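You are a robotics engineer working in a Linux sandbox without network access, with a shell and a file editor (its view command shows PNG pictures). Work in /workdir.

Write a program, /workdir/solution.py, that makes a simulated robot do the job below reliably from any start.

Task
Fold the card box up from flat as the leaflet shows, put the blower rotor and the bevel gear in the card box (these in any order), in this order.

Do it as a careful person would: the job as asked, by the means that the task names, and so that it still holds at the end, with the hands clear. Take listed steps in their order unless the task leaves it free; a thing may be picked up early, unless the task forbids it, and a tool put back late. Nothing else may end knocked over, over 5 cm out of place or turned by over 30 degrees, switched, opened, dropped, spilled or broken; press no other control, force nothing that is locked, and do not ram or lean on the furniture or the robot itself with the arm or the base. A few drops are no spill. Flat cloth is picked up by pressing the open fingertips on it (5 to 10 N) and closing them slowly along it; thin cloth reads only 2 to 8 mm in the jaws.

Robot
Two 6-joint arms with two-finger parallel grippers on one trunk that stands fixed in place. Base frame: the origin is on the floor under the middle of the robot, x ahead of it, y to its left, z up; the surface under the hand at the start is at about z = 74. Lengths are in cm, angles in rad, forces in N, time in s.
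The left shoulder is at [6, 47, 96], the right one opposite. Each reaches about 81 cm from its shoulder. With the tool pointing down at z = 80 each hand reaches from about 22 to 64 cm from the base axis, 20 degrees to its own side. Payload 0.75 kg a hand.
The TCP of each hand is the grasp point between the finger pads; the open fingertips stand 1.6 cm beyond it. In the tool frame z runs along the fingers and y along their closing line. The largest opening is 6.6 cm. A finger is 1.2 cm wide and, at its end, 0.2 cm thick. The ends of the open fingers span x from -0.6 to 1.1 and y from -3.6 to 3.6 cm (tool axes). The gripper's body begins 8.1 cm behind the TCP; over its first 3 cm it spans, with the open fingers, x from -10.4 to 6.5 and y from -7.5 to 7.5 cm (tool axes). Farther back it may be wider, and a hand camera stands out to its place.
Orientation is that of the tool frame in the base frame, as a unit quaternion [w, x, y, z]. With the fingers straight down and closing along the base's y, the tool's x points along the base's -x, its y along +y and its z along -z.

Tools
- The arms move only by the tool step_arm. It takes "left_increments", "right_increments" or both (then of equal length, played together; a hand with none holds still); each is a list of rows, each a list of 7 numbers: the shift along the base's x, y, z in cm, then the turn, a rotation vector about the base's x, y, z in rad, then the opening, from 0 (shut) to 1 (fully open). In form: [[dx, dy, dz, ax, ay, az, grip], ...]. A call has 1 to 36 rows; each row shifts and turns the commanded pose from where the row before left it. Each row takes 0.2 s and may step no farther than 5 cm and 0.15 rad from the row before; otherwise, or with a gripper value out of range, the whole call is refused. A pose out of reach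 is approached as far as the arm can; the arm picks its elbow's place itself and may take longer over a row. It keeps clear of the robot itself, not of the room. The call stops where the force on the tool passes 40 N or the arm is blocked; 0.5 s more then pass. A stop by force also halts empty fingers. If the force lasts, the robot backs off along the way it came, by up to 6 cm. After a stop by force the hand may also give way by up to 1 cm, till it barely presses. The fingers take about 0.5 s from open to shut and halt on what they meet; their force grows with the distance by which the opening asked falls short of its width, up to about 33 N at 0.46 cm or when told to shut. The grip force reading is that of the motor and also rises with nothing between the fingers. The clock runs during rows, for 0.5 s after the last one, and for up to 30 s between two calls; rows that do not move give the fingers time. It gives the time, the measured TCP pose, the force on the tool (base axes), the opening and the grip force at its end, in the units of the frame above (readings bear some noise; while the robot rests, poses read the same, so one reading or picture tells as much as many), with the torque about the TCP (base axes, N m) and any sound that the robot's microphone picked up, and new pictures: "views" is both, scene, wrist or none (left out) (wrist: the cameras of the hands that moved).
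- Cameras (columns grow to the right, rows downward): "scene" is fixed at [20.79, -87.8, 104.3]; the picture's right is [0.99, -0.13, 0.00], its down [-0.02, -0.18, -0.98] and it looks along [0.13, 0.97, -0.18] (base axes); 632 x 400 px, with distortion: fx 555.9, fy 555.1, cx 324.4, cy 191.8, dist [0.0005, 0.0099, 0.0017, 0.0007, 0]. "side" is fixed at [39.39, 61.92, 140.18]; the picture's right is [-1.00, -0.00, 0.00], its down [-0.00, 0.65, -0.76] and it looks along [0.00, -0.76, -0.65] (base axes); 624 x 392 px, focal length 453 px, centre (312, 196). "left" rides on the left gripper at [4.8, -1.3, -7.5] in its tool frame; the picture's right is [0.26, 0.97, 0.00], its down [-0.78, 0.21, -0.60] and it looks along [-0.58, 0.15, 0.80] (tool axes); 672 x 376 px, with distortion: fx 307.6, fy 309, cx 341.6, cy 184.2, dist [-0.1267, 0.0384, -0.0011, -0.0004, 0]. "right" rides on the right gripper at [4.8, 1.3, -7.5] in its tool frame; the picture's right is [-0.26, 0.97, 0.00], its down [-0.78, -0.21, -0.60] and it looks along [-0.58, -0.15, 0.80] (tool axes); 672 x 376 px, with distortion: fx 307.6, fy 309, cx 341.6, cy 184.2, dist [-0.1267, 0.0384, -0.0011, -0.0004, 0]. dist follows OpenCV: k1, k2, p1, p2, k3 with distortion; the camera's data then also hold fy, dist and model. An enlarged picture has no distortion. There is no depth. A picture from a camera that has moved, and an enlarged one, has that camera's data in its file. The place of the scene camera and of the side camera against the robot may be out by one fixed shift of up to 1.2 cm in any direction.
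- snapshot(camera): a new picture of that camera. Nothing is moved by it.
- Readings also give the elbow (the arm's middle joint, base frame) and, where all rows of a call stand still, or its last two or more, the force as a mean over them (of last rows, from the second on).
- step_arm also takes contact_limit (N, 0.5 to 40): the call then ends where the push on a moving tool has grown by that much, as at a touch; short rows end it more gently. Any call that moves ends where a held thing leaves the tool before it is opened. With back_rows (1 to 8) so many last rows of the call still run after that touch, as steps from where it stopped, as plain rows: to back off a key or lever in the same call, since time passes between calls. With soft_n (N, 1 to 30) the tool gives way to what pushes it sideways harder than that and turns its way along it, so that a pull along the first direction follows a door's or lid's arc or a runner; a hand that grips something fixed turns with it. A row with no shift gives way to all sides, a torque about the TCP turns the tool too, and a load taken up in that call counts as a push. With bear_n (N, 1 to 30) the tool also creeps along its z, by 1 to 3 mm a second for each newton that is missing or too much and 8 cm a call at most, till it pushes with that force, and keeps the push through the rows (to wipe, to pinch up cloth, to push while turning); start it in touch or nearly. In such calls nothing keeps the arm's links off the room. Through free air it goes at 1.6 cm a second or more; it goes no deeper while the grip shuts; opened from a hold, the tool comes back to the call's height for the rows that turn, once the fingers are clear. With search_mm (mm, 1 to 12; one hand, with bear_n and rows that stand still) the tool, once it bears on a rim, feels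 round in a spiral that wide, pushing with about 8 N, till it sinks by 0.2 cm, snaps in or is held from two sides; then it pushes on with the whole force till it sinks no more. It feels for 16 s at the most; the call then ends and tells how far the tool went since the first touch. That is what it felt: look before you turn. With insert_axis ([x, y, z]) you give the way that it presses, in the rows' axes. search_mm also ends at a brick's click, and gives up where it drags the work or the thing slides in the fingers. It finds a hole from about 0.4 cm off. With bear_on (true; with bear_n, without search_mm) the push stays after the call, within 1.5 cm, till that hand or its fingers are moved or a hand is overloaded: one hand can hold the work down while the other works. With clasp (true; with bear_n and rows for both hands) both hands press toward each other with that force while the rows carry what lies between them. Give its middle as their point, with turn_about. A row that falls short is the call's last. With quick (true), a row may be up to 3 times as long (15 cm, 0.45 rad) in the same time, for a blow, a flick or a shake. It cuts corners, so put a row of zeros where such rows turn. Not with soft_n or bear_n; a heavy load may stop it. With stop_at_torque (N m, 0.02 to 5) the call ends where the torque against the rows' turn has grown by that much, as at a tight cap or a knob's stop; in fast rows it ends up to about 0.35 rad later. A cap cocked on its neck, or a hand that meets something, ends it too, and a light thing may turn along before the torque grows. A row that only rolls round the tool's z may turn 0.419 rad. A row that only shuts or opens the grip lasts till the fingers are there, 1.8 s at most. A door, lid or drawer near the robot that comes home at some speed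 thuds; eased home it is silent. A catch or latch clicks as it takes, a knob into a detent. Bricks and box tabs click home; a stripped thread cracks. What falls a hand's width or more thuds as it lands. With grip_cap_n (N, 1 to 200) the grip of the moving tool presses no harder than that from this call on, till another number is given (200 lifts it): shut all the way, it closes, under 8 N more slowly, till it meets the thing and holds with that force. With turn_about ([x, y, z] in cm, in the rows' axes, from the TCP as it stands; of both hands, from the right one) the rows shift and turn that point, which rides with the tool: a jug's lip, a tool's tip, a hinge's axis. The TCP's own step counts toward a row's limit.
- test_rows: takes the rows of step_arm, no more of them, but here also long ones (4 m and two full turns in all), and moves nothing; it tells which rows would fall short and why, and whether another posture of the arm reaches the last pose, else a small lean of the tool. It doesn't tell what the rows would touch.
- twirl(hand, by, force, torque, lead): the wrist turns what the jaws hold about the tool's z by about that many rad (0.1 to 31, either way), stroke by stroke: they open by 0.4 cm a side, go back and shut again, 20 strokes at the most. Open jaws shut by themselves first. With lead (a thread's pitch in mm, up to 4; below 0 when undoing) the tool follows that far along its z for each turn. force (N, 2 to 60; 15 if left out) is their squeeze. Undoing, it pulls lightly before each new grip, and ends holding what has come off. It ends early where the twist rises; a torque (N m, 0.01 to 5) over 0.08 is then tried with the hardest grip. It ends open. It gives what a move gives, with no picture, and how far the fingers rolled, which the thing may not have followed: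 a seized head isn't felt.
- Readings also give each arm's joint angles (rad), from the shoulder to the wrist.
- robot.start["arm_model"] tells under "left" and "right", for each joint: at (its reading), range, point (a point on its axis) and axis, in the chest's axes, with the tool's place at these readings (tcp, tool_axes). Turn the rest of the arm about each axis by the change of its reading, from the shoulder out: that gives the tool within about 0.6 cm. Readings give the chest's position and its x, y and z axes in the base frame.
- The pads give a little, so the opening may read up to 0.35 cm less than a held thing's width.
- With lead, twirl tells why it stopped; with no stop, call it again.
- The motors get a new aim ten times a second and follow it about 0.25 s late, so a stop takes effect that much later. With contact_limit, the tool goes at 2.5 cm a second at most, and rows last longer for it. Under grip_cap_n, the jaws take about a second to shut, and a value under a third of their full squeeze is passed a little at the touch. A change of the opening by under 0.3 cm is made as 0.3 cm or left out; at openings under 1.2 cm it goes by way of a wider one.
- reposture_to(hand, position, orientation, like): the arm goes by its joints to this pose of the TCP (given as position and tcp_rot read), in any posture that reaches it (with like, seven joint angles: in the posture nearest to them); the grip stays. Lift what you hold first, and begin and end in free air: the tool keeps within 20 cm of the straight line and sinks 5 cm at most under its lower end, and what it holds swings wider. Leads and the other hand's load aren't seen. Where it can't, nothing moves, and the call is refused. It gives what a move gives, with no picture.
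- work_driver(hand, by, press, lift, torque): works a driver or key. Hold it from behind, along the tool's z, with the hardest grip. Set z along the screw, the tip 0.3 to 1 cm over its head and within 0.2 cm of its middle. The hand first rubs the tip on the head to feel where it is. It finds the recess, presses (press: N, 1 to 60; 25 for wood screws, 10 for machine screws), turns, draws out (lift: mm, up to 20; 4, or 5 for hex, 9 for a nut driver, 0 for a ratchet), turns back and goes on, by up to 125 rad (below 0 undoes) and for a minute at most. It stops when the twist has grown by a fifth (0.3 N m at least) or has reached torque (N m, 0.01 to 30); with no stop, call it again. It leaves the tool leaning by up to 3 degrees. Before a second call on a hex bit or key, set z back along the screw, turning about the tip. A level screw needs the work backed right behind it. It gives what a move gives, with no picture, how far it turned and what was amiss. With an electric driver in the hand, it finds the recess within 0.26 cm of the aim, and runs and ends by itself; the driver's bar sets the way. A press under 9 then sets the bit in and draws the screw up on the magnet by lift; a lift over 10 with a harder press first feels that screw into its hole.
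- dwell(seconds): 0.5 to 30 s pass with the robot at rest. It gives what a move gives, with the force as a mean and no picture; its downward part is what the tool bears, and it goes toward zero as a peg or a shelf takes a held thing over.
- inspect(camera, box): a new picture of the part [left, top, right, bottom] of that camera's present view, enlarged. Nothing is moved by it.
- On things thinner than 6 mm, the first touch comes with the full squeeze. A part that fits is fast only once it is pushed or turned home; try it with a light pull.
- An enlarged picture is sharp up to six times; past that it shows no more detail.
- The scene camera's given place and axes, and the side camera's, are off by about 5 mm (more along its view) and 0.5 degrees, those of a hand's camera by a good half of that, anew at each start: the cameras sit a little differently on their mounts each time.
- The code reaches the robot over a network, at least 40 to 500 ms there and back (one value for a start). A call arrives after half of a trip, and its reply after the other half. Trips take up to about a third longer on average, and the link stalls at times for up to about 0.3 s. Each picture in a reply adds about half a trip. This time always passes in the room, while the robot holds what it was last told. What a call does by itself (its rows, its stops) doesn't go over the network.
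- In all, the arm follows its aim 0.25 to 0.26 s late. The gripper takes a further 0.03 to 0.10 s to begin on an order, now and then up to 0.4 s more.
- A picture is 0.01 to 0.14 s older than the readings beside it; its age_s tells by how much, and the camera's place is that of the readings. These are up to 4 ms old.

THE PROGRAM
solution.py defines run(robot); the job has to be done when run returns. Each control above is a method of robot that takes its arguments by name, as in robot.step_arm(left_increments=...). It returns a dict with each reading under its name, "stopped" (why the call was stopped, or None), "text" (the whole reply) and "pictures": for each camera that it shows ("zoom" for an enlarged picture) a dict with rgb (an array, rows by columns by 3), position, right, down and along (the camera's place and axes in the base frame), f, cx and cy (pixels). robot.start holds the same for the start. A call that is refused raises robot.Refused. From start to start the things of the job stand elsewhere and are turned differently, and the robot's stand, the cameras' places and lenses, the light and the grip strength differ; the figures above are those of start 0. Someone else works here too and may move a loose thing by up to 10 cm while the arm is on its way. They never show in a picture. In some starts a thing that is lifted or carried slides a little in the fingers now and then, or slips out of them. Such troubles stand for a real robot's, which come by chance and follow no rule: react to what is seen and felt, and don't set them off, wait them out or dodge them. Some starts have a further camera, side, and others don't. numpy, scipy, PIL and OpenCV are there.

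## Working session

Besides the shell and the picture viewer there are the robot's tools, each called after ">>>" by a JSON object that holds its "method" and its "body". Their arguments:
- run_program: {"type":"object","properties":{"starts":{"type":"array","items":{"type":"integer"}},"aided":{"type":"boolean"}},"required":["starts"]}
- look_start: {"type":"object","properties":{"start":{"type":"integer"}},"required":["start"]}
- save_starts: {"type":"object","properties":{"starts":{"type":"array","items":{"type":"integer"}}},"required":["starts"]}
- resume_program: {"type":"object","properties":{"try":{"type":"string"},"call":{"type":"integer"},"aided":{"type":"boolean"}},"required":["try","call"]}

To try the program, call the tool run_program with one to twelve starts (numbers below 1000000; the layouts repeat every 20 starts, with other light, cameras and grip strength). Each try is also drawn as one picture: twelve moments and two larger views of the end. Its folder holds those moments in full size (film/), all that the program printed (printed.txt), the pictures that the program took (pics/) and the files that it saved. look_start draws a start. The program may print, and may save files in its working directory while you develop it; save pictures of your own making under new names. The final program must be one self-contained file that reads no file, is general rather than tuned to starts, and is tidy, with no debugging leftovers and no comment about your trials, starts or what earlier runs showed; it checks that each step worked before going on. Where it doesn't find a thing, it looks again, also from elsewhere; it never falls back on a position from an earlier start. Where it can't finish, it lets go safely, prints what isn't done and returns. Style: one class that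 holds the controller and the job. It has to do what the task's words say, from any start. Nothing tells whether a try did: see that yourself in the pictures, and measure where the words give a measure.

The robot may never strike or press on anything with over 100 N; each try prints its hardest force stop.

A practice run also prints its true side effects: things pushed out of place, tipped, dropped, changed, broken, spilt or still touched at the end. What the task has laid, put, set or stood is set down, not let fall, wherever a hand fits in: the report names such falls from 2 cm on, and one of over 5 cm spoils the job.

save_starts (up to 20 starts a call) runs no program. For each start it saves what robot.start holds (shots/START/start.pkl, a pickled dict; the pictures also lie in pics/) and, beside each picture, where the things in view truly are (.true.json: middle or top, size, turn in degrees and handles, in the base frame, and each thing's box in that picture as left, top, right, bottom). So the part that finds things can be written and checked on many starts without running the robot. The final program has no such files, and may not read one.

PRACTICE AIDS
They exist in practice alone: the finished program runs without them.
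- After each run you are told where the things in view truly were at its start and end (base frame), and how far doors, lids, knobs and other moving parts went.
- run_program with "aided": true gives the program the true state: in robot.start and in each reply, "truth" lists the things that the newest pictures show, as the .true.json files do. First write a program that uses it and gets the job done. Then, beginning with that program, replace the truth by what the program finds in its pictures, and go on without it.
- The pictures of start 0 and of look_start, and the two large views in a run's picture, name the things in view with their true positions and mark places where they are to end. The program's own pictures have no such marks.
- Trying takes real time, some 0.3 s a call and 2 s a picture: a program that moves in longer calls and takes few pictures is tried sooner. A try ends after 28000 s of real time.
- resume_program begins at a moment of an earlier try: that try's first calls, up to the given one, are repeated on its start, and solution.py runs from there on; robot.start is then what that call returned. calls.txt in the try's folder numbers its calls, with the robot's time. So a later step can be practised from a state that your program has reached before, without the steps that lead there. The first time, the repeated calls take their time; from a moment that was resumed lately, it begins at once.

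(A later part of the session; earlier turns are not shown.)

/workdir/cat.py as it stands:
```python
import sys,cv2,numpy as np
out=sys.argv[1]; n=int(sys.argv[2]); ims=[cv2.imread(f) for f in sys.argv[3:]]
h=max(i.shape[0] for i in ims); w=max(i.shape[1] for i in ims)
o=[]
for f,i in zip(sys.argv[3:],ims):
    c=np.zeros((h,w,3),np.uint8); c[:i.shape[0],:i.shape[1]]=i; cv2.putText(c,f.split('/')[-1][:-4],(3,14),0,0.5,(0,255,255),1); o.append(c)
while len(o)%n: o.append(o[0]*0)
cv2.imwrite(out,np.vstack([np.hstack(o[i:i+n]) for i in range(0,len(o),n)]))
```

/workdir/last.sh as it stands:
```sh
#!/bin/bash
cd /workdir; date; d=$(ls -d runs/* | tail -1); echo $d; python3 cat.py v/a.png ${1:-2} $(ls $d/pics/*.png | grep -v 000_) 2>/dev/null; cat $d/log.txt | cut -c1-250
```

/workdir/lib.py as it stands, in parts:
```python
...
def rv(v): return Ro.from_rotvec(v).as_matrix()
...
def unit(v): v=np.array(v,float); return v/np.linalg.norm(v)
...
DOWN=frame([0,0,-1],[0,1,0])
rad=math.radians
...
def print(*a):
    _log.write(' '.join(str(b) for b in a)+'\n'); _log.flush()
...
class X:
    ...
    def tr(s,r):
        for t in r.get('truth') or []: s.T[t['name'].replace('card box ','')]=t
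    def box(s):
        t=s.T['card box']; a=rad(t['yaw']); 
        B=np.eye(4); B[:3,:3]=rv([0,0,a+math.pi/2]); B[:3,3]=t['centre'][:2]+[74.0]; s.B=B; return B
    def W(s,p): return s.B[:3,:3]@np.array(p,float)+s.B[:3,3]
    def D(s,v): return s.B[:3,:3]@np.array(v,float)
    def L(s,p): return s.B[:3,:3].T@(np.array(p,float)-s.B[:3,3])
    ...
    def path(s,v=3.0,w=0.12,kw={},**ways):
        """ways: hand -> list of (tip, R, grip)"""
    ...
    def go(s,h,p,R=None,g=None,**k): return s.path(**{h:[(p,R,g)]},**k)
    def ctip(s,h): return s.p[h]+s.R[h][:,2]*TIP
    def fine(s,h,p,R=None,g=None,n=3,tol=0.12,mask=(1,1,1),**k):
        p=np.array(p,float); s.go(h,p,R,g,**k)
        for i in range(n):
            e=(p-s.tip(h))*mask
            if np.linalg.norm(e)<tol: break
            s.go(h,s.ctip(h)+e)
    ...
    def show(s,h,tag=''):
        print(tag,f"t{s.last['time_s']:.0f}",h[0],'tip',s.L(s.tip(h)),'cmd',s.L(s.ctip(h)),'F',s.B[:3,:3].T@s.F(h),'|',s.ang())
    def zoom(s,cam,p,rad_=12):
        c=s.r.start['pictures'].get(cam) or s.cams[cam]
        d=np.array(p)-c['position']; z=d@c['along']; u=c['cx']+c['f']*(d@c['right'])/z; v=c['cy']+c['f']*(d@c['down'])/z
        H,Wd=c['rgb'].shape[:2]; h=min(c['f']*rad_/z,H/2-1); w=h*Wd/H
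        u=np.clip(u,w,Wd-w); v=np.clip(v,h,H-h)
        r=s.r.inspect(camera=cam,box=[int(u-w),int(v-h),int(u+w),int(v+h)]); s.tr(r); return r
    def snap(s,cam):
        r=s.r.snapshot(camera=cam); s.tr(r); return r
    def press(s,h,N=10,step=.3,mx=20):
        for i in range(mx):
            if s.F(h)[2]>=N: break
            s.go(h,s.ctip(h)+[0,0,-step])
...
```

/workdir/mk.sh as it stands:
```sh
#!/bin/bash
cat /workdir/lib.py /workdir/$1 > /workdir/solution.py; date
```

View /workdir/v/a.png

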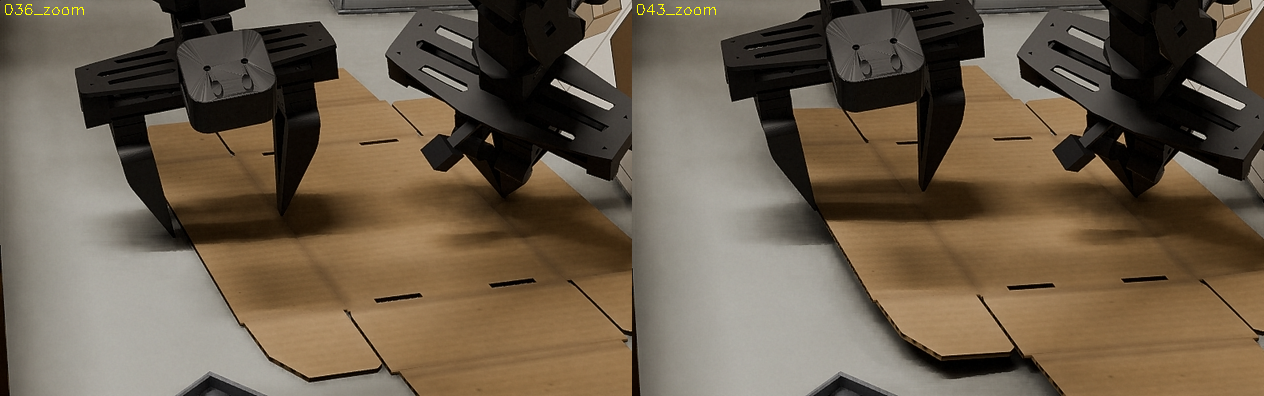

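```bash
cd /workdir; cat > e3.py <<'E'
def run(robot):
    x=X(robot); x.box(); W,D=x.W,x.D; h='left'
    R0=rv([0,0,rad(-90)])@DOWN
    def tool(t): return rv(D([0,1,0])*-rad(t))@R0   # t>0: top leans inward (to -x)
    def outw(t): return tool(t)[:,1]*np.sign(tool(t)[0,1])
    u=4
    x.go(h,W([11,u,8]),tool(-10),1)
    x.fine(h,W([14,u,1.2])-3.3*outw(-10)); x.show(h)
    x.press(h,4,.2); x.show(h)
    for i in range(5):
        x.go(h,x.ctip(h)+D([-.5,0,0])); x.show(h)
    x.zoom('side',W([10,u,2]),10)
    x.go(h,x.ctip(h)+D([.5,0,0])); x.show(h)
    o=x.ctip(h)+3.3*outw(-10)
    x.go(h,o-3.3*outw(0)+[0,0,.2],tool(0)); x.show(h)
    x.go(h,o-3.3*outw(3)+[0,0,0],tool(3)); x.show(h)
    x.zoom('side',W([10,u,2]),10); x.snap(h)
    i_=x.ctip(h)-3.3*outw(3)
    x.go(h,x.ctip(h),None,.9,kw=dict(grip_cap_n=6)); x.show(h); print(x.last['left_opening'],x.last['left_grasp_force'])
    for t in range(8,50,8):
        x.go(h,i_+3.2*outw(t),tool(t),w=.05); x.show(h,t); print(x.last['left_opening'],x.last['left_grasp_force'])
    x.zoom('side',W([10,u,2]),10); x.snap(h)
    x.go(h,x.ctip(h),None,1); x.show(h)
    x.go(h,x.ctip(h)+[0,0,5]); x.show(h)
    x.zoom('side',W([10,u,2]),10)
E
./mk.sh e3.py
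```

```text
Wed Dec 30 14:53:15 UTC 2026
```

>>> {"method": "run_program", "body": {"starts": [10], "aided": true}}

```text
start 10: the program ran to its end; ended at 36 s after 34 calls; force stops 0; side effects: none; picture: runs/012_start10/film.png
truly, at the start (base frame, cm): card box middle [35.0, 14.2, 74.1], turned -90.0 degrees; blower rotor middle [31.6, -16.5, 75.7], turned -112.0 degrees; card box inside top [35.4, 14.2, 74.3], turned -90.0 degrees; bevel gear middle [39.0, -19.6, 75.6], turned -112.0 degrees; card box left back ear middle [44.8, 27.6, 74.1], turned to 0.0 degrees (shut 90.0, open 0.0); card box left outer wall middle [35.1, 28.2, 74.1], turned to 0.0 degrees (shut 90.0, open 0.0); card box left wall top middle [35.1, 31.7, 74.1], turned to 0.0 degrees (shut 90.0, open 0.0); card box back wall middle [44.9, 14.2, 74.1], turned to 0.0 degrees (shut 90.0, open 0.0); card box left inner wall middle [35.1, 35.1, 74.1], turned to 0.0 degrees (shut 90.0, open 0.0); card box right inner wall middle [35.0, -6.7, 74.1], turned to 0.0 degrees (shut 90.0, open 0.0); order tray middle [35.3, -18.0, 74.6], turned -112.0 degrees; card box right wall top middle [35.0, -3.3, 74.1], turned to 0.0 degrees (shut 90.0, open 0.0); card box right outer wall middle [35.0, 0.2, 74.1], turned to 0.0 degrees (shut 90.0, open 0.0); card box left front ear middle [25.4, 27.7, 74.1], turned to 0.0 degrees (shut 90.0, open 0.0); card box right front ear middle [25.3, 0.7, 74.1], turned to 0.0 degrees (shut 90.0, open 0.0); card box right back ear middle [44.7, 0.7, 74.1], turned to 0.0 degrees (shut 90.0, open 0.0)
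truly, at the end (base frame, cm): card box middle [33.6, 14.8, 74.1], turned -89.0 degrees; blower rotor middle [31.6, -16.5, 75.7], turned -112.0 degrees; card box inside top [34.0, 14.8, 74.3], turned -89.0 degrees; bevel gear middle [39.0, -19.6, 75.6], turned -112.0 degrees; card box back wall middle [43.4, 14.9, 74.2], turned to 0.0 degrees (shut 90.0, open 0.0); card box left back ear middle [43.1, 28.3, 74.2], turned to 0.0 degrees (shut 90.0, open 0.0); card box left outer wall middle [33.4, 28.8, 74.2], turned to 0.0 degrees (shut 90.0, open 0.0); card box left wall top middle [33.4, 32.2, 74.2], turned to 0.0 degrees (shut 90.0, open 0.0); card box right back ear middle [43.4, 1.4, 74.2], turned to 1.1 degrees (shut 90.0, open 0.0); card box front wall middle [23.8, 14.7, 74.2], turned to 0.0 degrees (shut 90.0, open 0.0); card box left inner wall middle [33.4, 35.7, 74.2], turned to -0.0 degrees (shut 90.0, open 0.0); card box right outer wall middle [33.7, 0.8, 74.2], turned to 0.6 degrees (shut 90.0, open 0.0); card box left front ear middle [23.8, 28.1, 74.2], turned to 0.0 degrees (shut 90.0, open 0.0); card box right wall top middle [33.8, -2.7, 74.2], turned to 0.3 degrees (shut 90.0, open 0.0); card box right front ear middle [24.1, 1.2, 74.2], turned to 0.4 degrees (shut 90.0, open 0.0); card box right inner wall middle [33.8, -6.2, 74.3], turned to 0.2 degrees (shut 90.0, open 0.0)
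truly, parts that move: card box left back ear turns from 90 (shut) to 0 (open) degrees: 0 at the start, 0 to 0 on the way, 0 at the end; card box left outer wall turns from 90 (shut) to 0 (open) degrees: 0 at the start, 0 to 0 on the way, 0 at the end; card box left wall top turns from 90 (shut) to 0 (open) degrees: 0 at the start, 0 to 0 on the way, 0 at the end; card box back wall turns from 90 (shut) to 0 (open) degrees: 0 at the start, 0 to 0 on the way, 0 at the end; card box left inner wall turns from 90 (shut) to 0 (open) degrees: 0 at the start, 0 to 0 on the way, -0 at the end; card box right inner wall turns from 90 (shut) to 0 (open) degrees: 0 at the start, 0 to 0.2 on the way, 0.2 at the end; card box right wall top turns from 90 (shut) to 0 (open) degrees: 0 at the start, 0 to 0.3 on the way, 0.3 at the end; card box right outer wall turns from 90 (shut) to 0 (open) degrees: 0 at the start, 0 to 0.6 on the way, 0.6 at the end
```

```bash
/workdir/last.sh 3
```

```text
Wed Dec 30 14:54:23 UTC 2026
runs/012_start10
 t8 l tip [10.43  4.18  1.5 ] cmd [10.8   3.62  1.46] F [-6.1  4.6  1. ] |  box[35.0, 14.2, 74.1] -90 t0
 t14 l tip [10.46  4.15  0.71] cmd [10.8   3.62  0.26] F [-6.5  5.9  4.2] |  box[35.0, 14.2, 74.1] -90 t0
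 t15 l tip [10.48  4.15  0.67] cmd [10.3   3.62  0.26] F [ 5.  -1.5  6.8] |  box[35.0, 14.2, 74.1] -90 t0
 t16 l tip [10.44  4.13  0.65] cmd [9.8  3.62 0.26] F [ 8.2 -2.9  3.5] |  box[35.0, 14.2, 74.1] -90 t0
 t17 l tip [10.16  4.16  0.64] cmd [9.3  3.62 0.26] F [10.3 -4.7  2.2] |  box[35.0, 14.2, 74.1] -90 t0
 t18 l tip [9.75 4.26 0.64] cmd [8.8  3.62 0.26] F [ 9.9 -3.3  2.6] |  box[35.0, 14.2, 74.2] -90 t0
 t19 l tip [9.33 4.29 0.64] cmd [8.3  3.62 0.26] F [ 9.3 -2.6  2.8] |  box[34.6, 14.1, 74.2] -90 t0
 t20 l tip [9.04 4.26 0.65] cmd [8.8  3.62 0.26] F [-2.3  3.9  3. ] |  box[34.3, 14.1, 74.1] -89 t0
 t21 l tip [8.99 4.1  0.16] cmd [ 8.75  3.62 -0.11] F [ 4.7 -2.2  5.8] |  box[34.3, 14.1, 74.2] -89 t0
 t22 l tip [9.05 4.09 0.35] cmd [ 8.75  3.62 -0.49] F [ 0.4  2.4 14.3] |  box[34.3, 14.1, 74.2] -89 t0
 t24 l tip [8.97 3.96 0.35] cmd [ 8.75  3.62 -0.49] F [ 1.6  1.8 13.9] |  box[34.5, 14.0, 74.2] -89 t0
5.97 1.8
8 t25 l tip [8.94 3.94 0.62] cmd [ 8.63  3.62 -0.21] F [ 2.1  1.7 11.6] |  box[34.5, 14.0, 74.2] -89 t0
5.97 0.7
16 t27 l tip [8.94 3.87 1.09] cmd [8.54 3.62 0.22] F [ 0.5 -0.4 11.2] |  box[34.5, 14.0, 74.2] -89 t0
5.93 0.0
24 t28 l tip [8.9  3.79 1.54] cmd [8.38 3.62 0.64] F [ 0.2  0.3 12.6] |  box[34.5, 14.0, 74.2] -89 t0
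5.93 0.0
32 t29 l tip [8.79 3.66 2.04] cmd [8.17 3.62 1.04] F [ 4.1 -1.8  8.2] |  box[34.5, 14.0, 74.2] -89 t0
5.85 0.1
40 t31 l tip [8.52 3.5  2.55] cmd [7.91 3.62 1.4 ] F [ 2.7 -1.4  5.8] |  box[34.4, 14.0, 74.2] -89 t0
5.89 0.1
48 t32 l tip [8.18 3.26 3.  ] cmd [7.6  3.62 1.72] F [ 2.7 -2.2  7. ] |  box[34.4, 14.0, 74.2] -89 t0
5.85 0.0
 t34 l tip [8.33 3.26 3.2 ] cmd [7.6  3.62 1.72] F [ 2.1 -1.8  9.4] |  box[34.4, 14.0, 74.2] -89 t0
 t35 l tip [7.66 3.9  6.28] cmd [7.6  3.62 6.72] F [ 2.9 -4.4 -4.6] | rb1 Ro1 box[33.6, 14.8, 74.1] -89 t0
```

View /workdir/v/a.png

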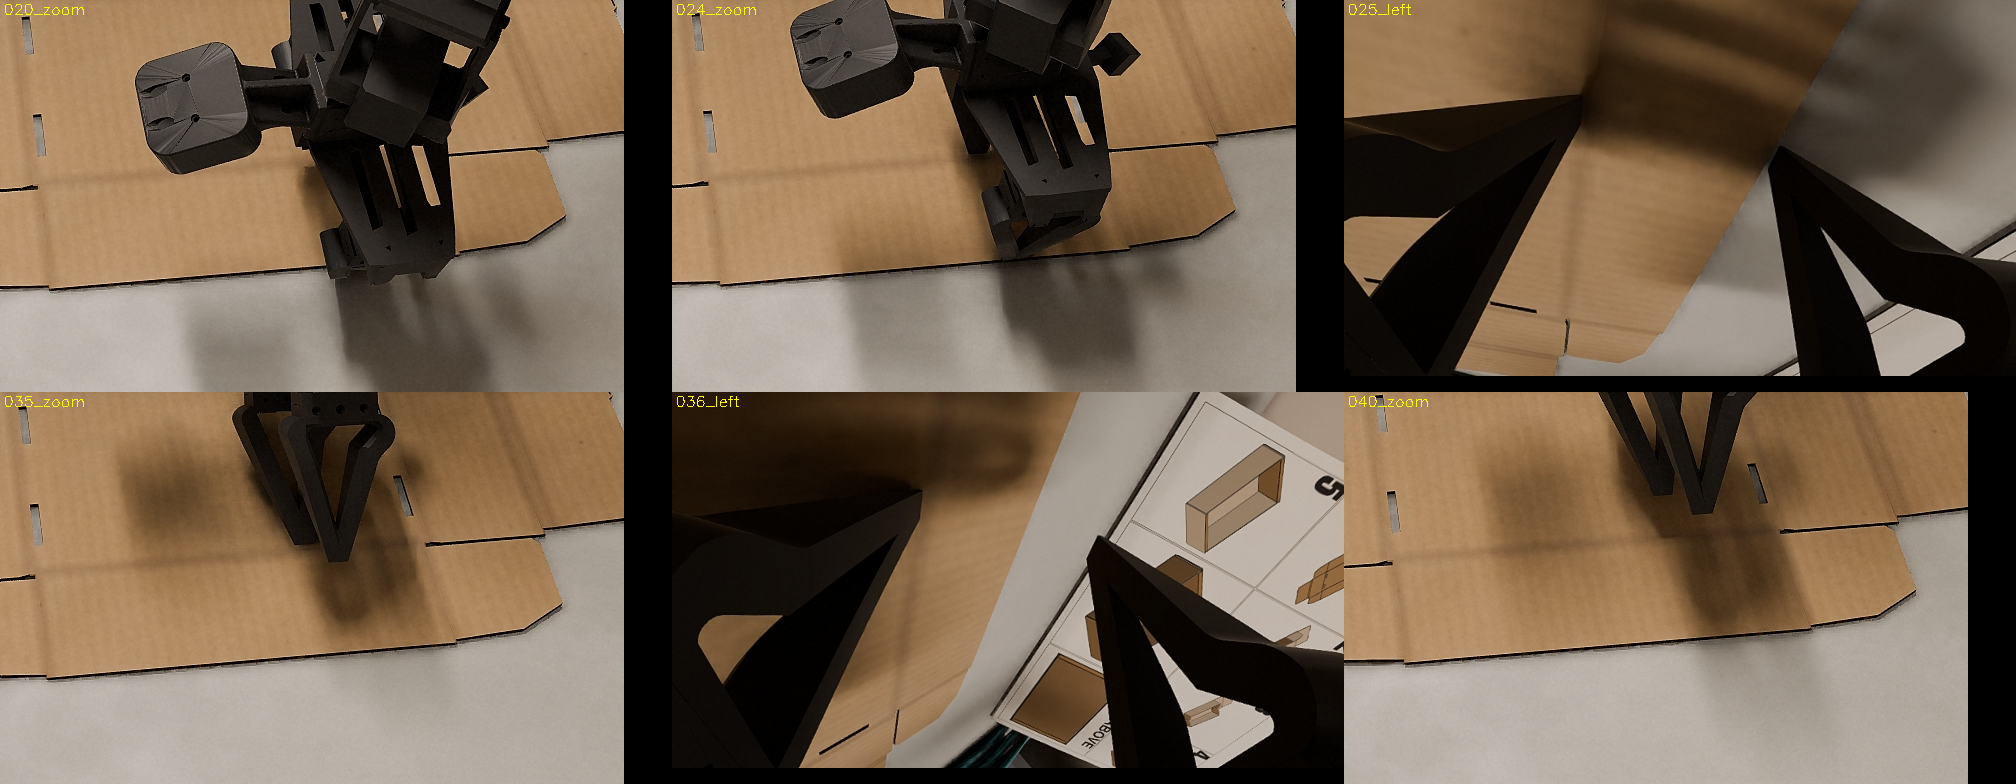

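```bash
cd /workdir; python3 - <<'E'
s=open('/workdir/e3.py').read()
a=s.index("    x.go(h,o-3.3*outw(0)"); b=s.index("    for t in range(8,50,8)")
s=s[:a]+'''    x.go(h,o-3.3*outw(-2)+[0,0,-.3],tool(-2)); x.show(h); print(x.last['left_ft_torque'])
    i_=x.ctip(h)-3.3*outw(-2)
    x.go(h,x.ctip(h),None,.8,kw=dict(grip_cap_n=6)); x.show(h); print(x.last['left_opening'],x.last['left_grasp_force'])
    x.snap(h)
'''+s[b:]
s=s.replace("range(8,50,8)","range(2,52,8)").replace("    x.zoom('side',W([10,u,2]),10)\n    x.go(h,x.ctip(h)+D([.5","    x.go(h,x.ctip(h)+D([.5")
s=s.replace("""    x.go(h,x.ctip(h)+[0,0,5]); x.show(h)
    x.zoom('side',W([10,u,2]),10)
""","""    for t in range(45,-5,-10):
        x.go(h,i_+3.3*outw(t),tool(t),w=.1); x.show(h,t)
    x.snap(h)
    for g in (.8,.6,.4,.2,0):
        x.go(h,i_+3.3*g*outw(5),tool(5),g,v=.3); x.show(h,g); print(x.last['left_opening'],x.last['left_grasp_force'])
    x.snap(h)
""")
open('/workdir/e3.py','w').write(s)
E
./mk.sh e3.py
```

```text
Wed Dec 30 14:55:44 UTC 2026
```

>>> {"method": "run_program", "body": {"starts": [10], "aided": true}}

```text
start 10: the program ran to its end; ended at 48 s after 42 calls; force stops 0; side effects: om box back is still touched; picture: runs/013_start10/film.png
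truly, at the start (base frame, cm): card box middle [35.0, 14.2, 74.1], turned -90.0 degrees; blower rotor middle [31.6, -16.5, 75.7], turned -112.0 degrees; card box inside top [35.4, 14.2, 74.3], turned -90.0 degrees; bevel gear middle [39.0, -19.6, 75.6], turned -112.0 degrees; card box left back ear middle [44.8, 27.6, 74.1], turned to 0.0 degrees (shut 90.0, open 0.0); card box left outer wall middle [35.1, 28.2, 74.1], turned to 0.0 degrees (shut 90.0, open 0.0); card box left wall top middle [35.1, 31.7, 74.1], turned to 0.0 degrees (shut 90.0, open 0.0); card box back wall middle [44.9, 14.2, 74.1], turned to 0.0 degrees (shut 90.0, open 0.0); card box left inner wall middle [35.1, 35.1, 74.1], turned to 0.0 degrees (shut 90.0, open 0.0); card box right inner wall middle [35.0, -6.7, 74.1], turned to 0.0 degrees (shut 90.0, open 0.0); order tray middle [35.3, -18.0, 74.6], turned -112.0 degrees; card box right wall top middle [35.0, -3.3, 74.1], turned to 0.0 degrees (shut 90.0, open 0.0); card box right outer wall middle [35.0, 0.2, 74.1], turned to 0.0 degrees (shut 90.0, open 0.0); card box left front ear middle [25.4, 27.7, 74.1], turned to 0.0 degrees (shut 90.0, open 0.0); card box right front ear middle [25.3, 0.7, 74.1], turned to 0.0 degrees (shut 90.0, open 0.0); card box right back ear middle [44.7, 0.7, 74.1], turned to 0.0 degrees (shut 90.0, open 0.0)
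truly, at the end (base frame, cm): card box middle [33.7, 13.9, 74.2], turned -89.0 degrees; blower rotor middle [31.6, -16.5, 75.7], turned -112.0 degrees; card box inside top [34.1, 13.9, 74.3], turned -89.0 degrees; bevel gear middle [39.0, -19.6, 75.6], turned -112.0 degrees; card box back wall middle [43.5, 14.1, 74.1], turned to 0.0 degrees (shut 90.0, open 0.0); card box left back ear middle [43.2, 27.5, 74.2], turned to 0.0 degrees (shut 90.0, open 0.0); card box left outer wall middle [33.5, 27.9, 74.2], turned to 0.0 degrees (shut 90.0, open 0.0); card box left wall top middle [33.5, 31.4, 74.2], turned to -0.0 degrees (shut 90.0, open 0.0); card box right back ear middle [43.5, 0.6, 74.2], turned to 0.0 degrees (shut 90.0, open 0.0); card box front wall middle [23.9, 13.8, 74.2], turned to -0.0 degrees (shut 90.0, open 0.0); card box left inner wall middle [33.4, 34.8, 74.2], turned to 0.0 degrees (shut 90.0, open 0.0); card box right outer wall middle [33.9, -0.1, 74.2], turned to 0.0 degrees (shut 90.0, open 0.0); card box left front ear middle [23.9, 27.3, 74.2], turned to 0.0 degrees (shut 90.0, open 0.0); card box right wall top middle [33.9, -3.6, 74.2], turned to 0.0 degrees (shut 90.0, open 0.0); card box right front ear middle [24.2, 0.3, 74.2], turned to 0.0 degrees (shut 90.0, open 0.0); card box right inner wall middle [34.0, -7.0, 74.2], turned to 0.0 degrees (shut 90.0, open 0.0)
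truly, parts that move: card box left back ear turns from 90 (shut) to 0 (open) degrees: 0 at the start, 0 to 0 on the way, 0 at the end; card box left outer wall turns from 90 (shut) to 0 (open) degrees: 0 at the start, 0 to 0 on the way, 0 at the end; card box left wall top turns from 90 (shut) to 0 (open) degrees: 0 at the start, 0 to 0 on the way, -0 at the end; card box back wall turns from 90 (shut) to 0 (open) degrees: 0 at the start, 0 to 0 on the way, 0 at the end; card box left inner wall turns from 90 (shut) to 0 (open) degrees: 0 at the start, 0 to 0 on the way, 0 at the end; card box right inner wall turns from 90 (shut) to 0 (open) degrees: 0 at the start, 0 to 0 on the way, 0 at the end; card box right wall top turns from 90 (shut) to 0 (open) degrees: 0 at the start, 0 to 0 on the way, 0 at the end; card box right outer wall turns from 90 (shut) to 0 (open) degrees: 0 at the start, 0 to 0 on the way, 0 at the end
```

```bash
/workdir/last.sh 3
```

```text
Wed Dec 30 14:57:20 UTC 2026
runs/013_start10
 t8 l tip [10.43  4.18  1.5 ] cmd [10.8   3.62  1.46] F [-6.1  4.6  1. ] |  box[35.0, 14.2, 74.1] -90 t0
 t14 l tip [10.46  4.15  0.71] cmd [10.8   3.62  0.26] F [-6.5  5.9  4.2] |  box[35.0, 14.2, 74.1] -90 t0
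 t15 l tip [10.48  4.15  0.67] cmd [10.3   3.62  0.26] F [ 5.  -1.5  6.8] |  box[35.0, 14.2, 74.1] -90 t0
 t16 l tip [10.44  4.13  0.65] cmd [9.8  3.62 0.26] F [ 8.2 -2.9  3.5] |  box[35.0, 14.2, 74.1] -90 t0
 t17 l tip [10.16  4.16  0.64] cmd [9.3  3.62 0.26] F [10.3 -4.7  2.2] |  box[35.0, 14.2, 74.1] -90 t0
 t18 l tip [9.75 4.26 0.64] cmd [8.8  3.62 0.26] F [ 9.9 -3.3  2.6] |  box[35.0, 14.2, 74.2] -90 t0
 t19 l tip [9.33 4.29 0.64] cmd [8.3  3.62 0.26] F [ 9.3 -2.6  2.8] |  box[34.6, 14.1, 74.2] -90 t0
 t20 l tip [9.05 4.26 0.65] cmd [8.8  3.62 0.26] F [-2.4  3.9  3. ] |  box[34.3, 14.1, 74.2] -89 t0
 t21 l tip [9.03 4.12 0.18] cmd [ 8.75  3.62 -0.5 ] F [ 1.3 -0.1 10.3] |  box[34.3, 14.1, 74.2] -89 t0
[0.22, -0.24, 0.11]
 t22 l tip [9.17 3.99 0.15] cmd [ 8.75  3.62 -0.5 ] F [1.7 0.4 3.3] |  box[33.8, 14.0, 74.2] -90 t0
5.24 0.8
2 t24 l tip [9.13 3.98 0.32] cmd [ 8.65  3.62 -0.27] F [ 5.7 -2.6  6.2] |  box[33.8, 13.9, 74.2] -90 t0
5.21 0.0
10 t26 l tip [9.12 3.92 0.7 ] cmd [8.61 3.62 0.17] F [ 7.1 -1.9  5.3] |  box[33.8, 13.9, 74.2] -90 t0
5.17 0.1
18 t27 l tip [8.98 3.86 1.08] cmd [8.5  3.62 0.61] F [ 6.4 -3.6  3.4] |  box[33.7, 13.9, 74.2] -89 t0
5.17 0.2
26 t28 l tip [8.84 3.79 1.5 ] cmd [8.33 3.62 1.02] F [ 4.7 -3.6  2.9] |  box[33.6, 13.9, 74.2] -89 t0
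5.17 0.1
34 t30 l tip [8.55 3.67 1.96] cmd [8.11 3.62 1.41] F [ 5.2 -4.1  2.9] |  box[33.4, 14.0, 74.1] -89 t0
5.17 0.1
42 t31 l tip [8.04 3.6  2.47] cmd [7.83 3.62 1.76] F [ 1.6 -0.6  3.1] |  box[33.1, 14.0, 74.1] -89 t0
5.21 0.1
50 t32 l tip [7.7  3.48 2.82] cmd [7.51 3.62 2.07] F [ 1.3 -1.7  4.7] |  box[33.1, 14.1, 74.2] -88 t0
5.17 0.0
 t34 l tip [8.02 3.52 3.3 ] cmd [7.51 3.62 2.07] F [ 2.  -0.2  8.8] |  box[33.1, 14.1, 74.2] -88 t0
45 t36 l tip [8.15 3.59 3.03] cmd [7.79 3.62 1.95] F [1.4 1.  8.8] |  box[33.0, 14.1, 74.2] -89 t0
35 t37 l tip [8.48 3.91 2.43] cmd [8.16 3.62 1.51] F [-0.4  1.3  8.8] |  box[33.0, 14.1, 74.2] -89 t0
25 t38 l tip [8.43 4.07 1.75] cmd [8.44 3.62 1.01] F [-3.4  5.8  8. ] |  box[32.8, 14.1, 74.2] -89 t0
15 t39 l tip [8.48 4.15 1.1 ] cmd [8.64 3.62 0.47] F [-5.2  5.4  6.9] |  box[32.8, 14.1, 74.2] -89 t0
5 t40 l tip [8.51 4.18 0.51] cmd [ 8.74  3.62 -0.09] F [-4.5  5.8  6.7] |  box[32.8, 14.1, 74.2] -89 t0
0.8 t42 l tip [8.37 3.96 0.43] cmd [ 8.08  3.62 -0.15] F [ 4.8 -1.9  6.1] |  box[33.1, 13.9, 74.2] -89 t0
5.4 0.1
0.6 t43 l tip [7.95 3.89 0.45] cmd [ 7.43  3.62 -0.21] F [ 3.8 -0.7  6.3] |  box[33.3, 13.9, 74.2] -89 t0
4.14 0.0
0.4 t45 l tip [7.42 3.85 0.4 ] cmd [ 6.77  3.62 -0.27] F [ 5.4 -2.8  6.3] |  box[33.5, 13.9, 74.2] -89 t0
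2.55 0.1
0.2 t46 l tip [6.9  3.84 0.36] cmd [ 6.11  3.62 -0.32] F [ 7.4 -3.9  5.9] |  box[33.5, 13.9, 74.2] -89 t0
1.56 0.0
0 t48 l tip [6.24 3.82 0.3 ] cmd [ 5.45  3.62 -0.38] F [ 6.1 -2.5  5.8] |  box[33.7, 13.9, 74.1] -89 t0
0.0 25.9
```

View /workdir/v/a.png

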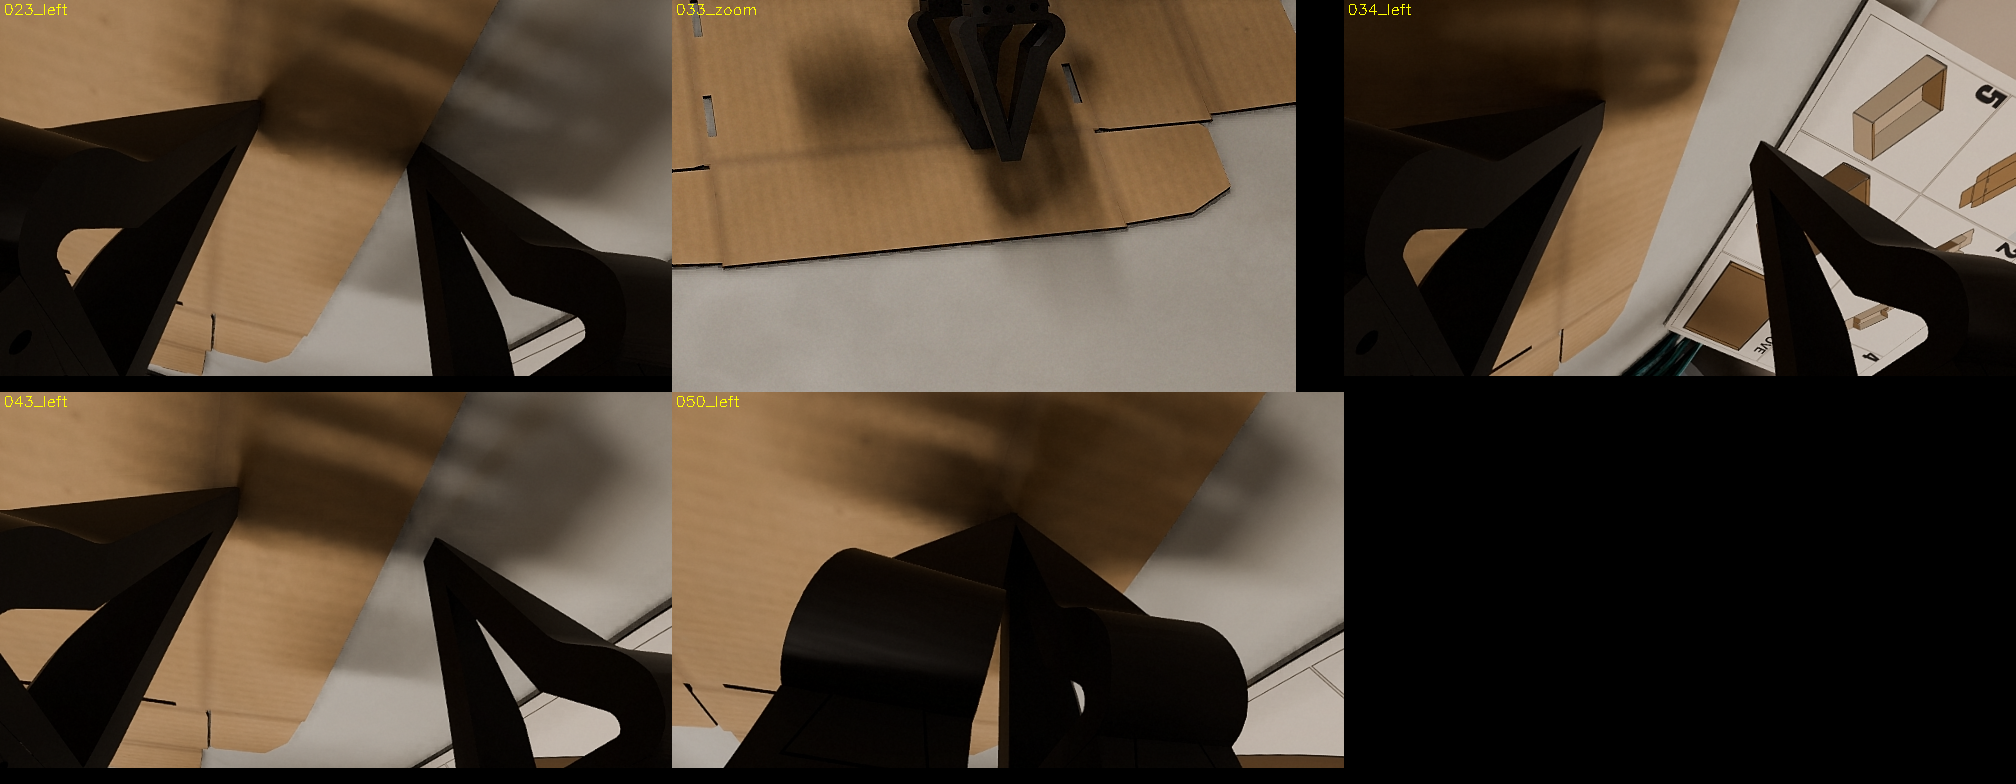

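```bash
cd /workdir; cat > e2.py <<'E'
def run(robot):
    x=X(robot); x.box(); W,D=x.W,x.D; h='left'
    Rr=rv(D([1,0,0])*rad(40))@rv([0,0,rad(97)])@DOWN
    Rl=rv(D([1,0,0])*-rad(35))@rv(D([0,1,0])*-rad(18))@rv([0,0,rad(-83)])@DOWN
    x.path(right=[(W([0,-4,8]),Rr,0)],left=[(W([-14,5,12]),Rl,0)])
    x.fine('right',W([0,-2,1.5]))
    x.press('right',16,.4); x.box(); x.show('right')
    x.fine('left',W([-14.0,0,1.2])); x.show('left')
    x.press('left',4,.2); x.show('left')
    for i in range(6):
        x.go('left',x.ctip('left')+D([.5,0,0])); x.show('left')
    x.go('left',x.ctip('left')+D([0,0,.6])); x.show('left')
    x.zoom('scene',W([-7,0,2]),12); x.box()
    c=x.L(x.ctip('left')); r0=-c[0]-6.65
    def at(a,r): return W([-6.65-r*math.cos(rad(a)),c[1],.15+r*math.sin(rad(a))])
    for a in range(5,50,10):
        x.go('left',at(a,6.4)+unit(at(a,1)-at(a,0))*(r0-6.4)*.7,v=.5); x.show('left',a)
    x.zoom('scene',W([-7,0,2]),12)
    if 'front wall' in x.T and x.T['front wall']['now']<10: return
    x.go('left',at(35,7.5),v=.5); x.show('left','rel')
    x.go('left',at(10,7.8),v=.5); x.show('left','rel')
    x.zoom('scene',W([-7,0,2]),12)
    x.go('left',at(3,7.8),v=.5); x.go('left',at(5,5),v=.5); x.show('left','under')
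    for top in (60,90,120):
        x.path(left=[(at(a,5),None,0) for a in range(20,top+1,10)],v=1); x.show('left',top)
        x.path(left=[(at(a,5),None,0) for a in range(top,9,-10)],v=1); x.show('left','rel')
    r=robot.dwell(seconds=10); x.tr(r); x.show('left','30s')
    x.zoom('scene',W([-7,5,2]),12)
E
./mk.sh e2.py
```

```text
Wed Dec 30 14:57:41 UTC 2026
```

>>> {"method": "run_program", "body": {"starts": [17], "aided": true}}

```text
start 17: the program crashed; ended at 15 s after 13 calls; force stops 0; side effects: om box is still touched; picture: runs/014_start17/film.png
truly, at the start (base frame, cm): card box middle [42.1, -2.4, 74.1], turned -83.0 degrees; blower rotor middle [34.5, -32.3, 75.7], turned 45.0 degrees; card box inside top [42.5, -2.3, 74.3], turned -83.0 degrees; bevel gear middle [28.9, -26.6, 75.6], turned 45.0 degrees; order tray middle [31.7, -29.4, 74.6], turned 45.0 degrees; card box front wall middle [32.3, -3.6, 74.1], turned to 0.0 degrees (shut 90.0, open 0.0); card box left front ear middle [30.7, 9.7, 74.1], turned to 0.0 degrees (shut 90.0, open 0.0); folded teal t-shirt middle [57.2, -45.0, 79.2], turned -90.0 degrees; card box left outer wall middle [40.2, 11.5, 74.1], turned to 0.0 degrees (shut 90.0, open 0.0); card box right inner wall middle [44.8, -23.1, 74.1], turned to 0.0 degrees (shut 90.0, open 0.0); card box left wall top middle [39.8, 15.0, 74.1], turned to 0.0 degrees (shut 90.0, open 0.0); folded teal t-shirt middle [58.3, -45.1, 77.1], turned -89.0 degrees; card box right wall top middle [44.4, -19.7, 74.1], turned to 0.0 degrees (shut 90.0, open 0.0); folded teal t-shirt middle [57.4, -44.8, 75.0], turned -91.0 degrees; card box back wall middle [51.8, -1.1, 74.1], turned to 0.0 degrees (shut 90.0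, open 0.0); card box left inner wall middle [39.3, 18.4, 74.1], turned to 0.0 degrees (shut 90.0, open 0.0)
truly, at the end (base frame, cm): card box middle [42.5, -1.8, 74.1], turned -83.0 degrees; blower rotor middle [34.5, -32.3, 75.7], turned 45.0 degrees; card box inside top [42.9, -1.7, 74.3], turned -83.0 degrees; bevel gear middle [28.9, -26.6, 75.6], turned 45.0 degrees; card box front wall middle [32.7, -3.0, 74.2], turned to 0.0 degrees (shut 90.0, open 0.0); card box back wall middle [52.2, -0.5, 74.2], turned to 0.0 degrees (shut 90.0, open 0.0); card box right outer wall middle [44.3, -15.7, 74.2], turned to 0.0 degrees (shut 90.0, open 0.0); card box right back ear middle [53.8, -13.9, 74.2], turned to 0.0 degrees (shut 90.0, open 0.0); card box right wall top middle [44.7, -19.1, 74.2], turned to -0.0 degrees (shut 90.0, open 0.0); card box left front ear middle [31.2, 10.4, 74.2], turned to 0.0 degrees (shut 90.0, open 0.0); card box right front ear middle [34.6, -16.4, 74.2], turned to 0.0 degrees (shut 90.0, open 0.0); card box right inner wall middle [45.1, -22.5, 74.2], turned to -0.0 degrees (shut 90.0, open 0.0); card box left outer wall middle [40.7, 12.1, 74.2], turned to 0.0 degrees (shut 90.0, open 0.0); card box left back ear middle [50.3, 12.8, 74.2], turned to 0.0 degrees (shut 90.0, open 0.0); card box left wall top middle [40.2, 15.6, 74.2], turned to 0.0 degrees (shut 90.0, open 0.0); card box left inner wall middle [39.8, 19.0, 74.2], turned to 0.0 degrees (shut 90.0, open 0.0)
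truly, parts that move: card box front wall turns from 90 (shut) to 0 (open) degrees: 0 at the start, 0 to 0 on the way, 0 at the end; card box left front ear turns from 90 (shut) to 0 (open) degrees: 0 at the start, 0 to 0 on the way, 0 at the end; card box left outer wall turns from 90 (shut) to 0 (open) degrees: 0 at the start, 0 to 0 on the way, 0 at the end; card box right inner wall turns from 90 (shut) to 0 (open) degrees: 0 at the start, 0 to 0 on the way, -0 at the end; card box left wall top turns from 90 (shut) to 0 (open) degrees: 0 at the start, 0 to 0 on the way, 0 at the end; card box right wall top turns from 90 (shut) to 0 (open) degrees: 0 at the start, 0 to 0 on the way, -0 at the end; card box back wall turns from 90 (shut) to 0 (open) degrees: 0 at the start, 0 to 0 on the way, 0 at the end; card box left inner wall turns from 90 (shut) to 0 (open) degrees: 0 at the start, 0 to 0 on the way, 0 at the end
Traceback (most recent call last):
  File "solution.py", line 99, in run
    x.fine('left',W([-14.0,0,1.2])); x.show('left')
    ~~~~~~^^^^^^^^^^^^^^^^^^^^^^^^^
  File "solution.py", line 69, in fine
    p=np.array(p,float); s.go(h,p,R,g,**k)
                         ~~~~^^^^^^^^^^^^^
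  File "solution.py", line 66, in go
    def go(s,h,p,R=None,g=None,**k): return s.path(**{h:[(p,R,g)]},**k)
                                            ~~~~~~^^^^^^^^^^^^^^^^^^^^^
  File "solution.py", line 60, in path
    if 'out of reach' in r['text']: raise Short()
                                    ^^^^^^^^^^^^^
<run_path>.Short
```

```bash
/workdir/last.sh 2
```

```text
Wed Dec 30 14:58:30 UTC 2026
runs/014_start17
 t13 r tip [-0.1  -1.89  0.6 ] cmd [-0.41 -1.99 -0.92] F [-5.17 -6.82 17.7 ] |  box[42.5, -1.8, 74.1] -83 t0
  # ["left hand out of reach, approached as far as the arm can: row 4 (row 4: the arm would meet the robot's body; short by 1.9 cm and 0.0 rad)"]
```

View /workdir/v/a.png

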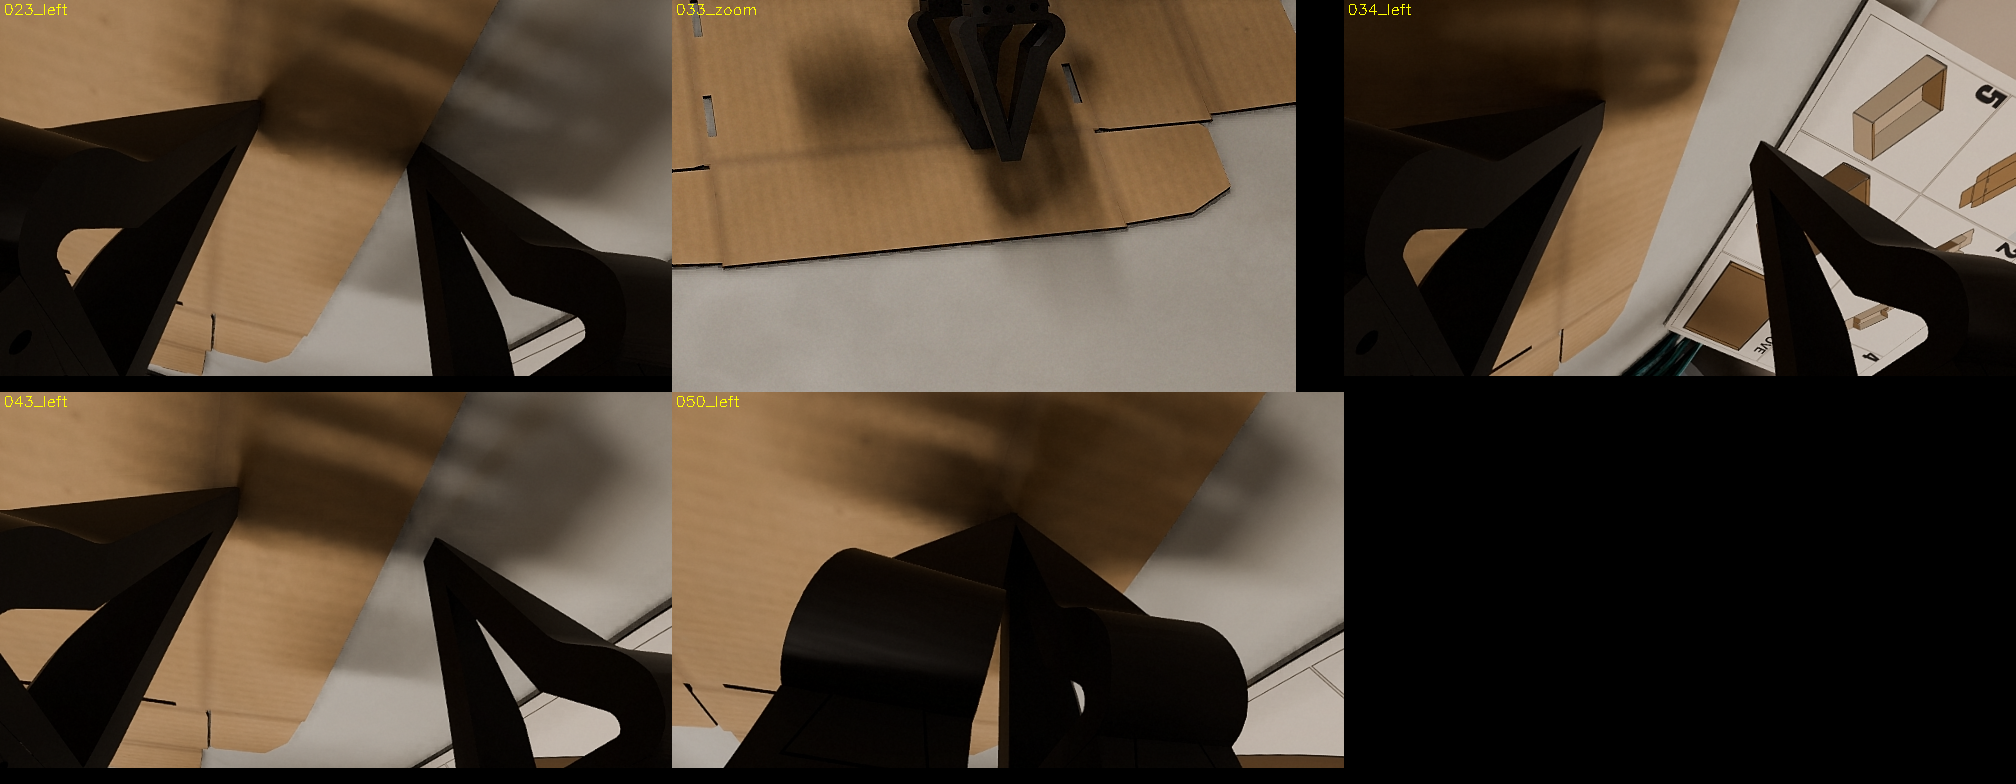

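```bash
cd /workdir; sed -i 's#python3 cat.py v/a.png#rm -f v/a.png; python3 cat.py v/a.png#' last.sh; cat > e2.py <<'E'
def run(robot):
    x=X(robot); x.box(); W,D=x.W,x.D; h='left'
    Rr=rv(D([1,0,0])*rad(42))@rv([0,0,rad(97)])@DOWN
    Rl=rv(D([1,0,0])*-rad(30))@rv(D([0,1,0])*-rad(9))@rv([0,0,rad(-83)])@DOWN
    O=Rl[:,1]*3.3*np.sign(Rl[0,1])
    x.path(right=[(W([0,-4,8]),Rr,0)],left=[(W([-11,6,12]),Rl,1)])
    x.fine('right',W([1,-3,1.5]))
    x.press('right',18,.4); x.box(); x.show('right')
    x.fine('left',W([-14.0,1,1.2])+O); x.show('left')
    x.press('left',4,.2); x.show('left')
    for i in range(6):
        x.go('left',x.ctip('left')+D([.5,0,0])); x.show('left')
    x.go('left',x.ctip('left')+D([0,0,.6])); x.show('left')
    x.zoom('scene',W([-7,0,2]),12); x.box()
    c=x.L(x.ctip('left')-O); r0=-c[0]-6.65
    def at(a,r): return W([-6.65-r*math.cos(rad(a)),c[1],.15+r*math.sin(rad(a))])+O
    for a in range(5,60,10):
        x.go('left',at(a,r0+.3),v=.5); x.show('left',a)
    x.zoom('scene',W([-7,0,2]),12)
    if 'front wall' in x.T and x.T['front wall']['now']<10: return
    x.go('left',at(45,7.5),v=.5); x.show('left','rel')
    x.go('left',at(20,8.5),v=.5); x.show('left','rel')
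    x.go('left',at(10,8.5),v=.5); x.show('left','rel')
    x.zoom('scene',W([-7,0,2]),12)
    x.go('left',at(5,5),v=.5); x.show('left','under')
    for top in (60,90,110):
        x.path(left=[(at(a,5),None,None) for a in range(20,top+1,10)],v=1); x.show('left',top)
        x.path(left=[(at(a,5),None,None) for a in range(top,9,-10)],v=1); x.show('left','rel')
    r=robot.dwell(seconds=10); x.tr(r); x.show('left','30s')
    x.zoom('scene',W([-7,5,2]),12)
E
cat >> mk.sh <<'E'
sed -i 's/^def run(robot):/def run_(robot):/' /workdir/solution.py
cat >> /workdir/solution.py <<'F'
def run(robot):
    import traceback
    try: run_(robot)
    except Exception: print(traceback.format_exc()[-500:])
F
E
./mk.sh e2.py
```

```text
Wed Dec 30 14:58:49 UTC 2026
```

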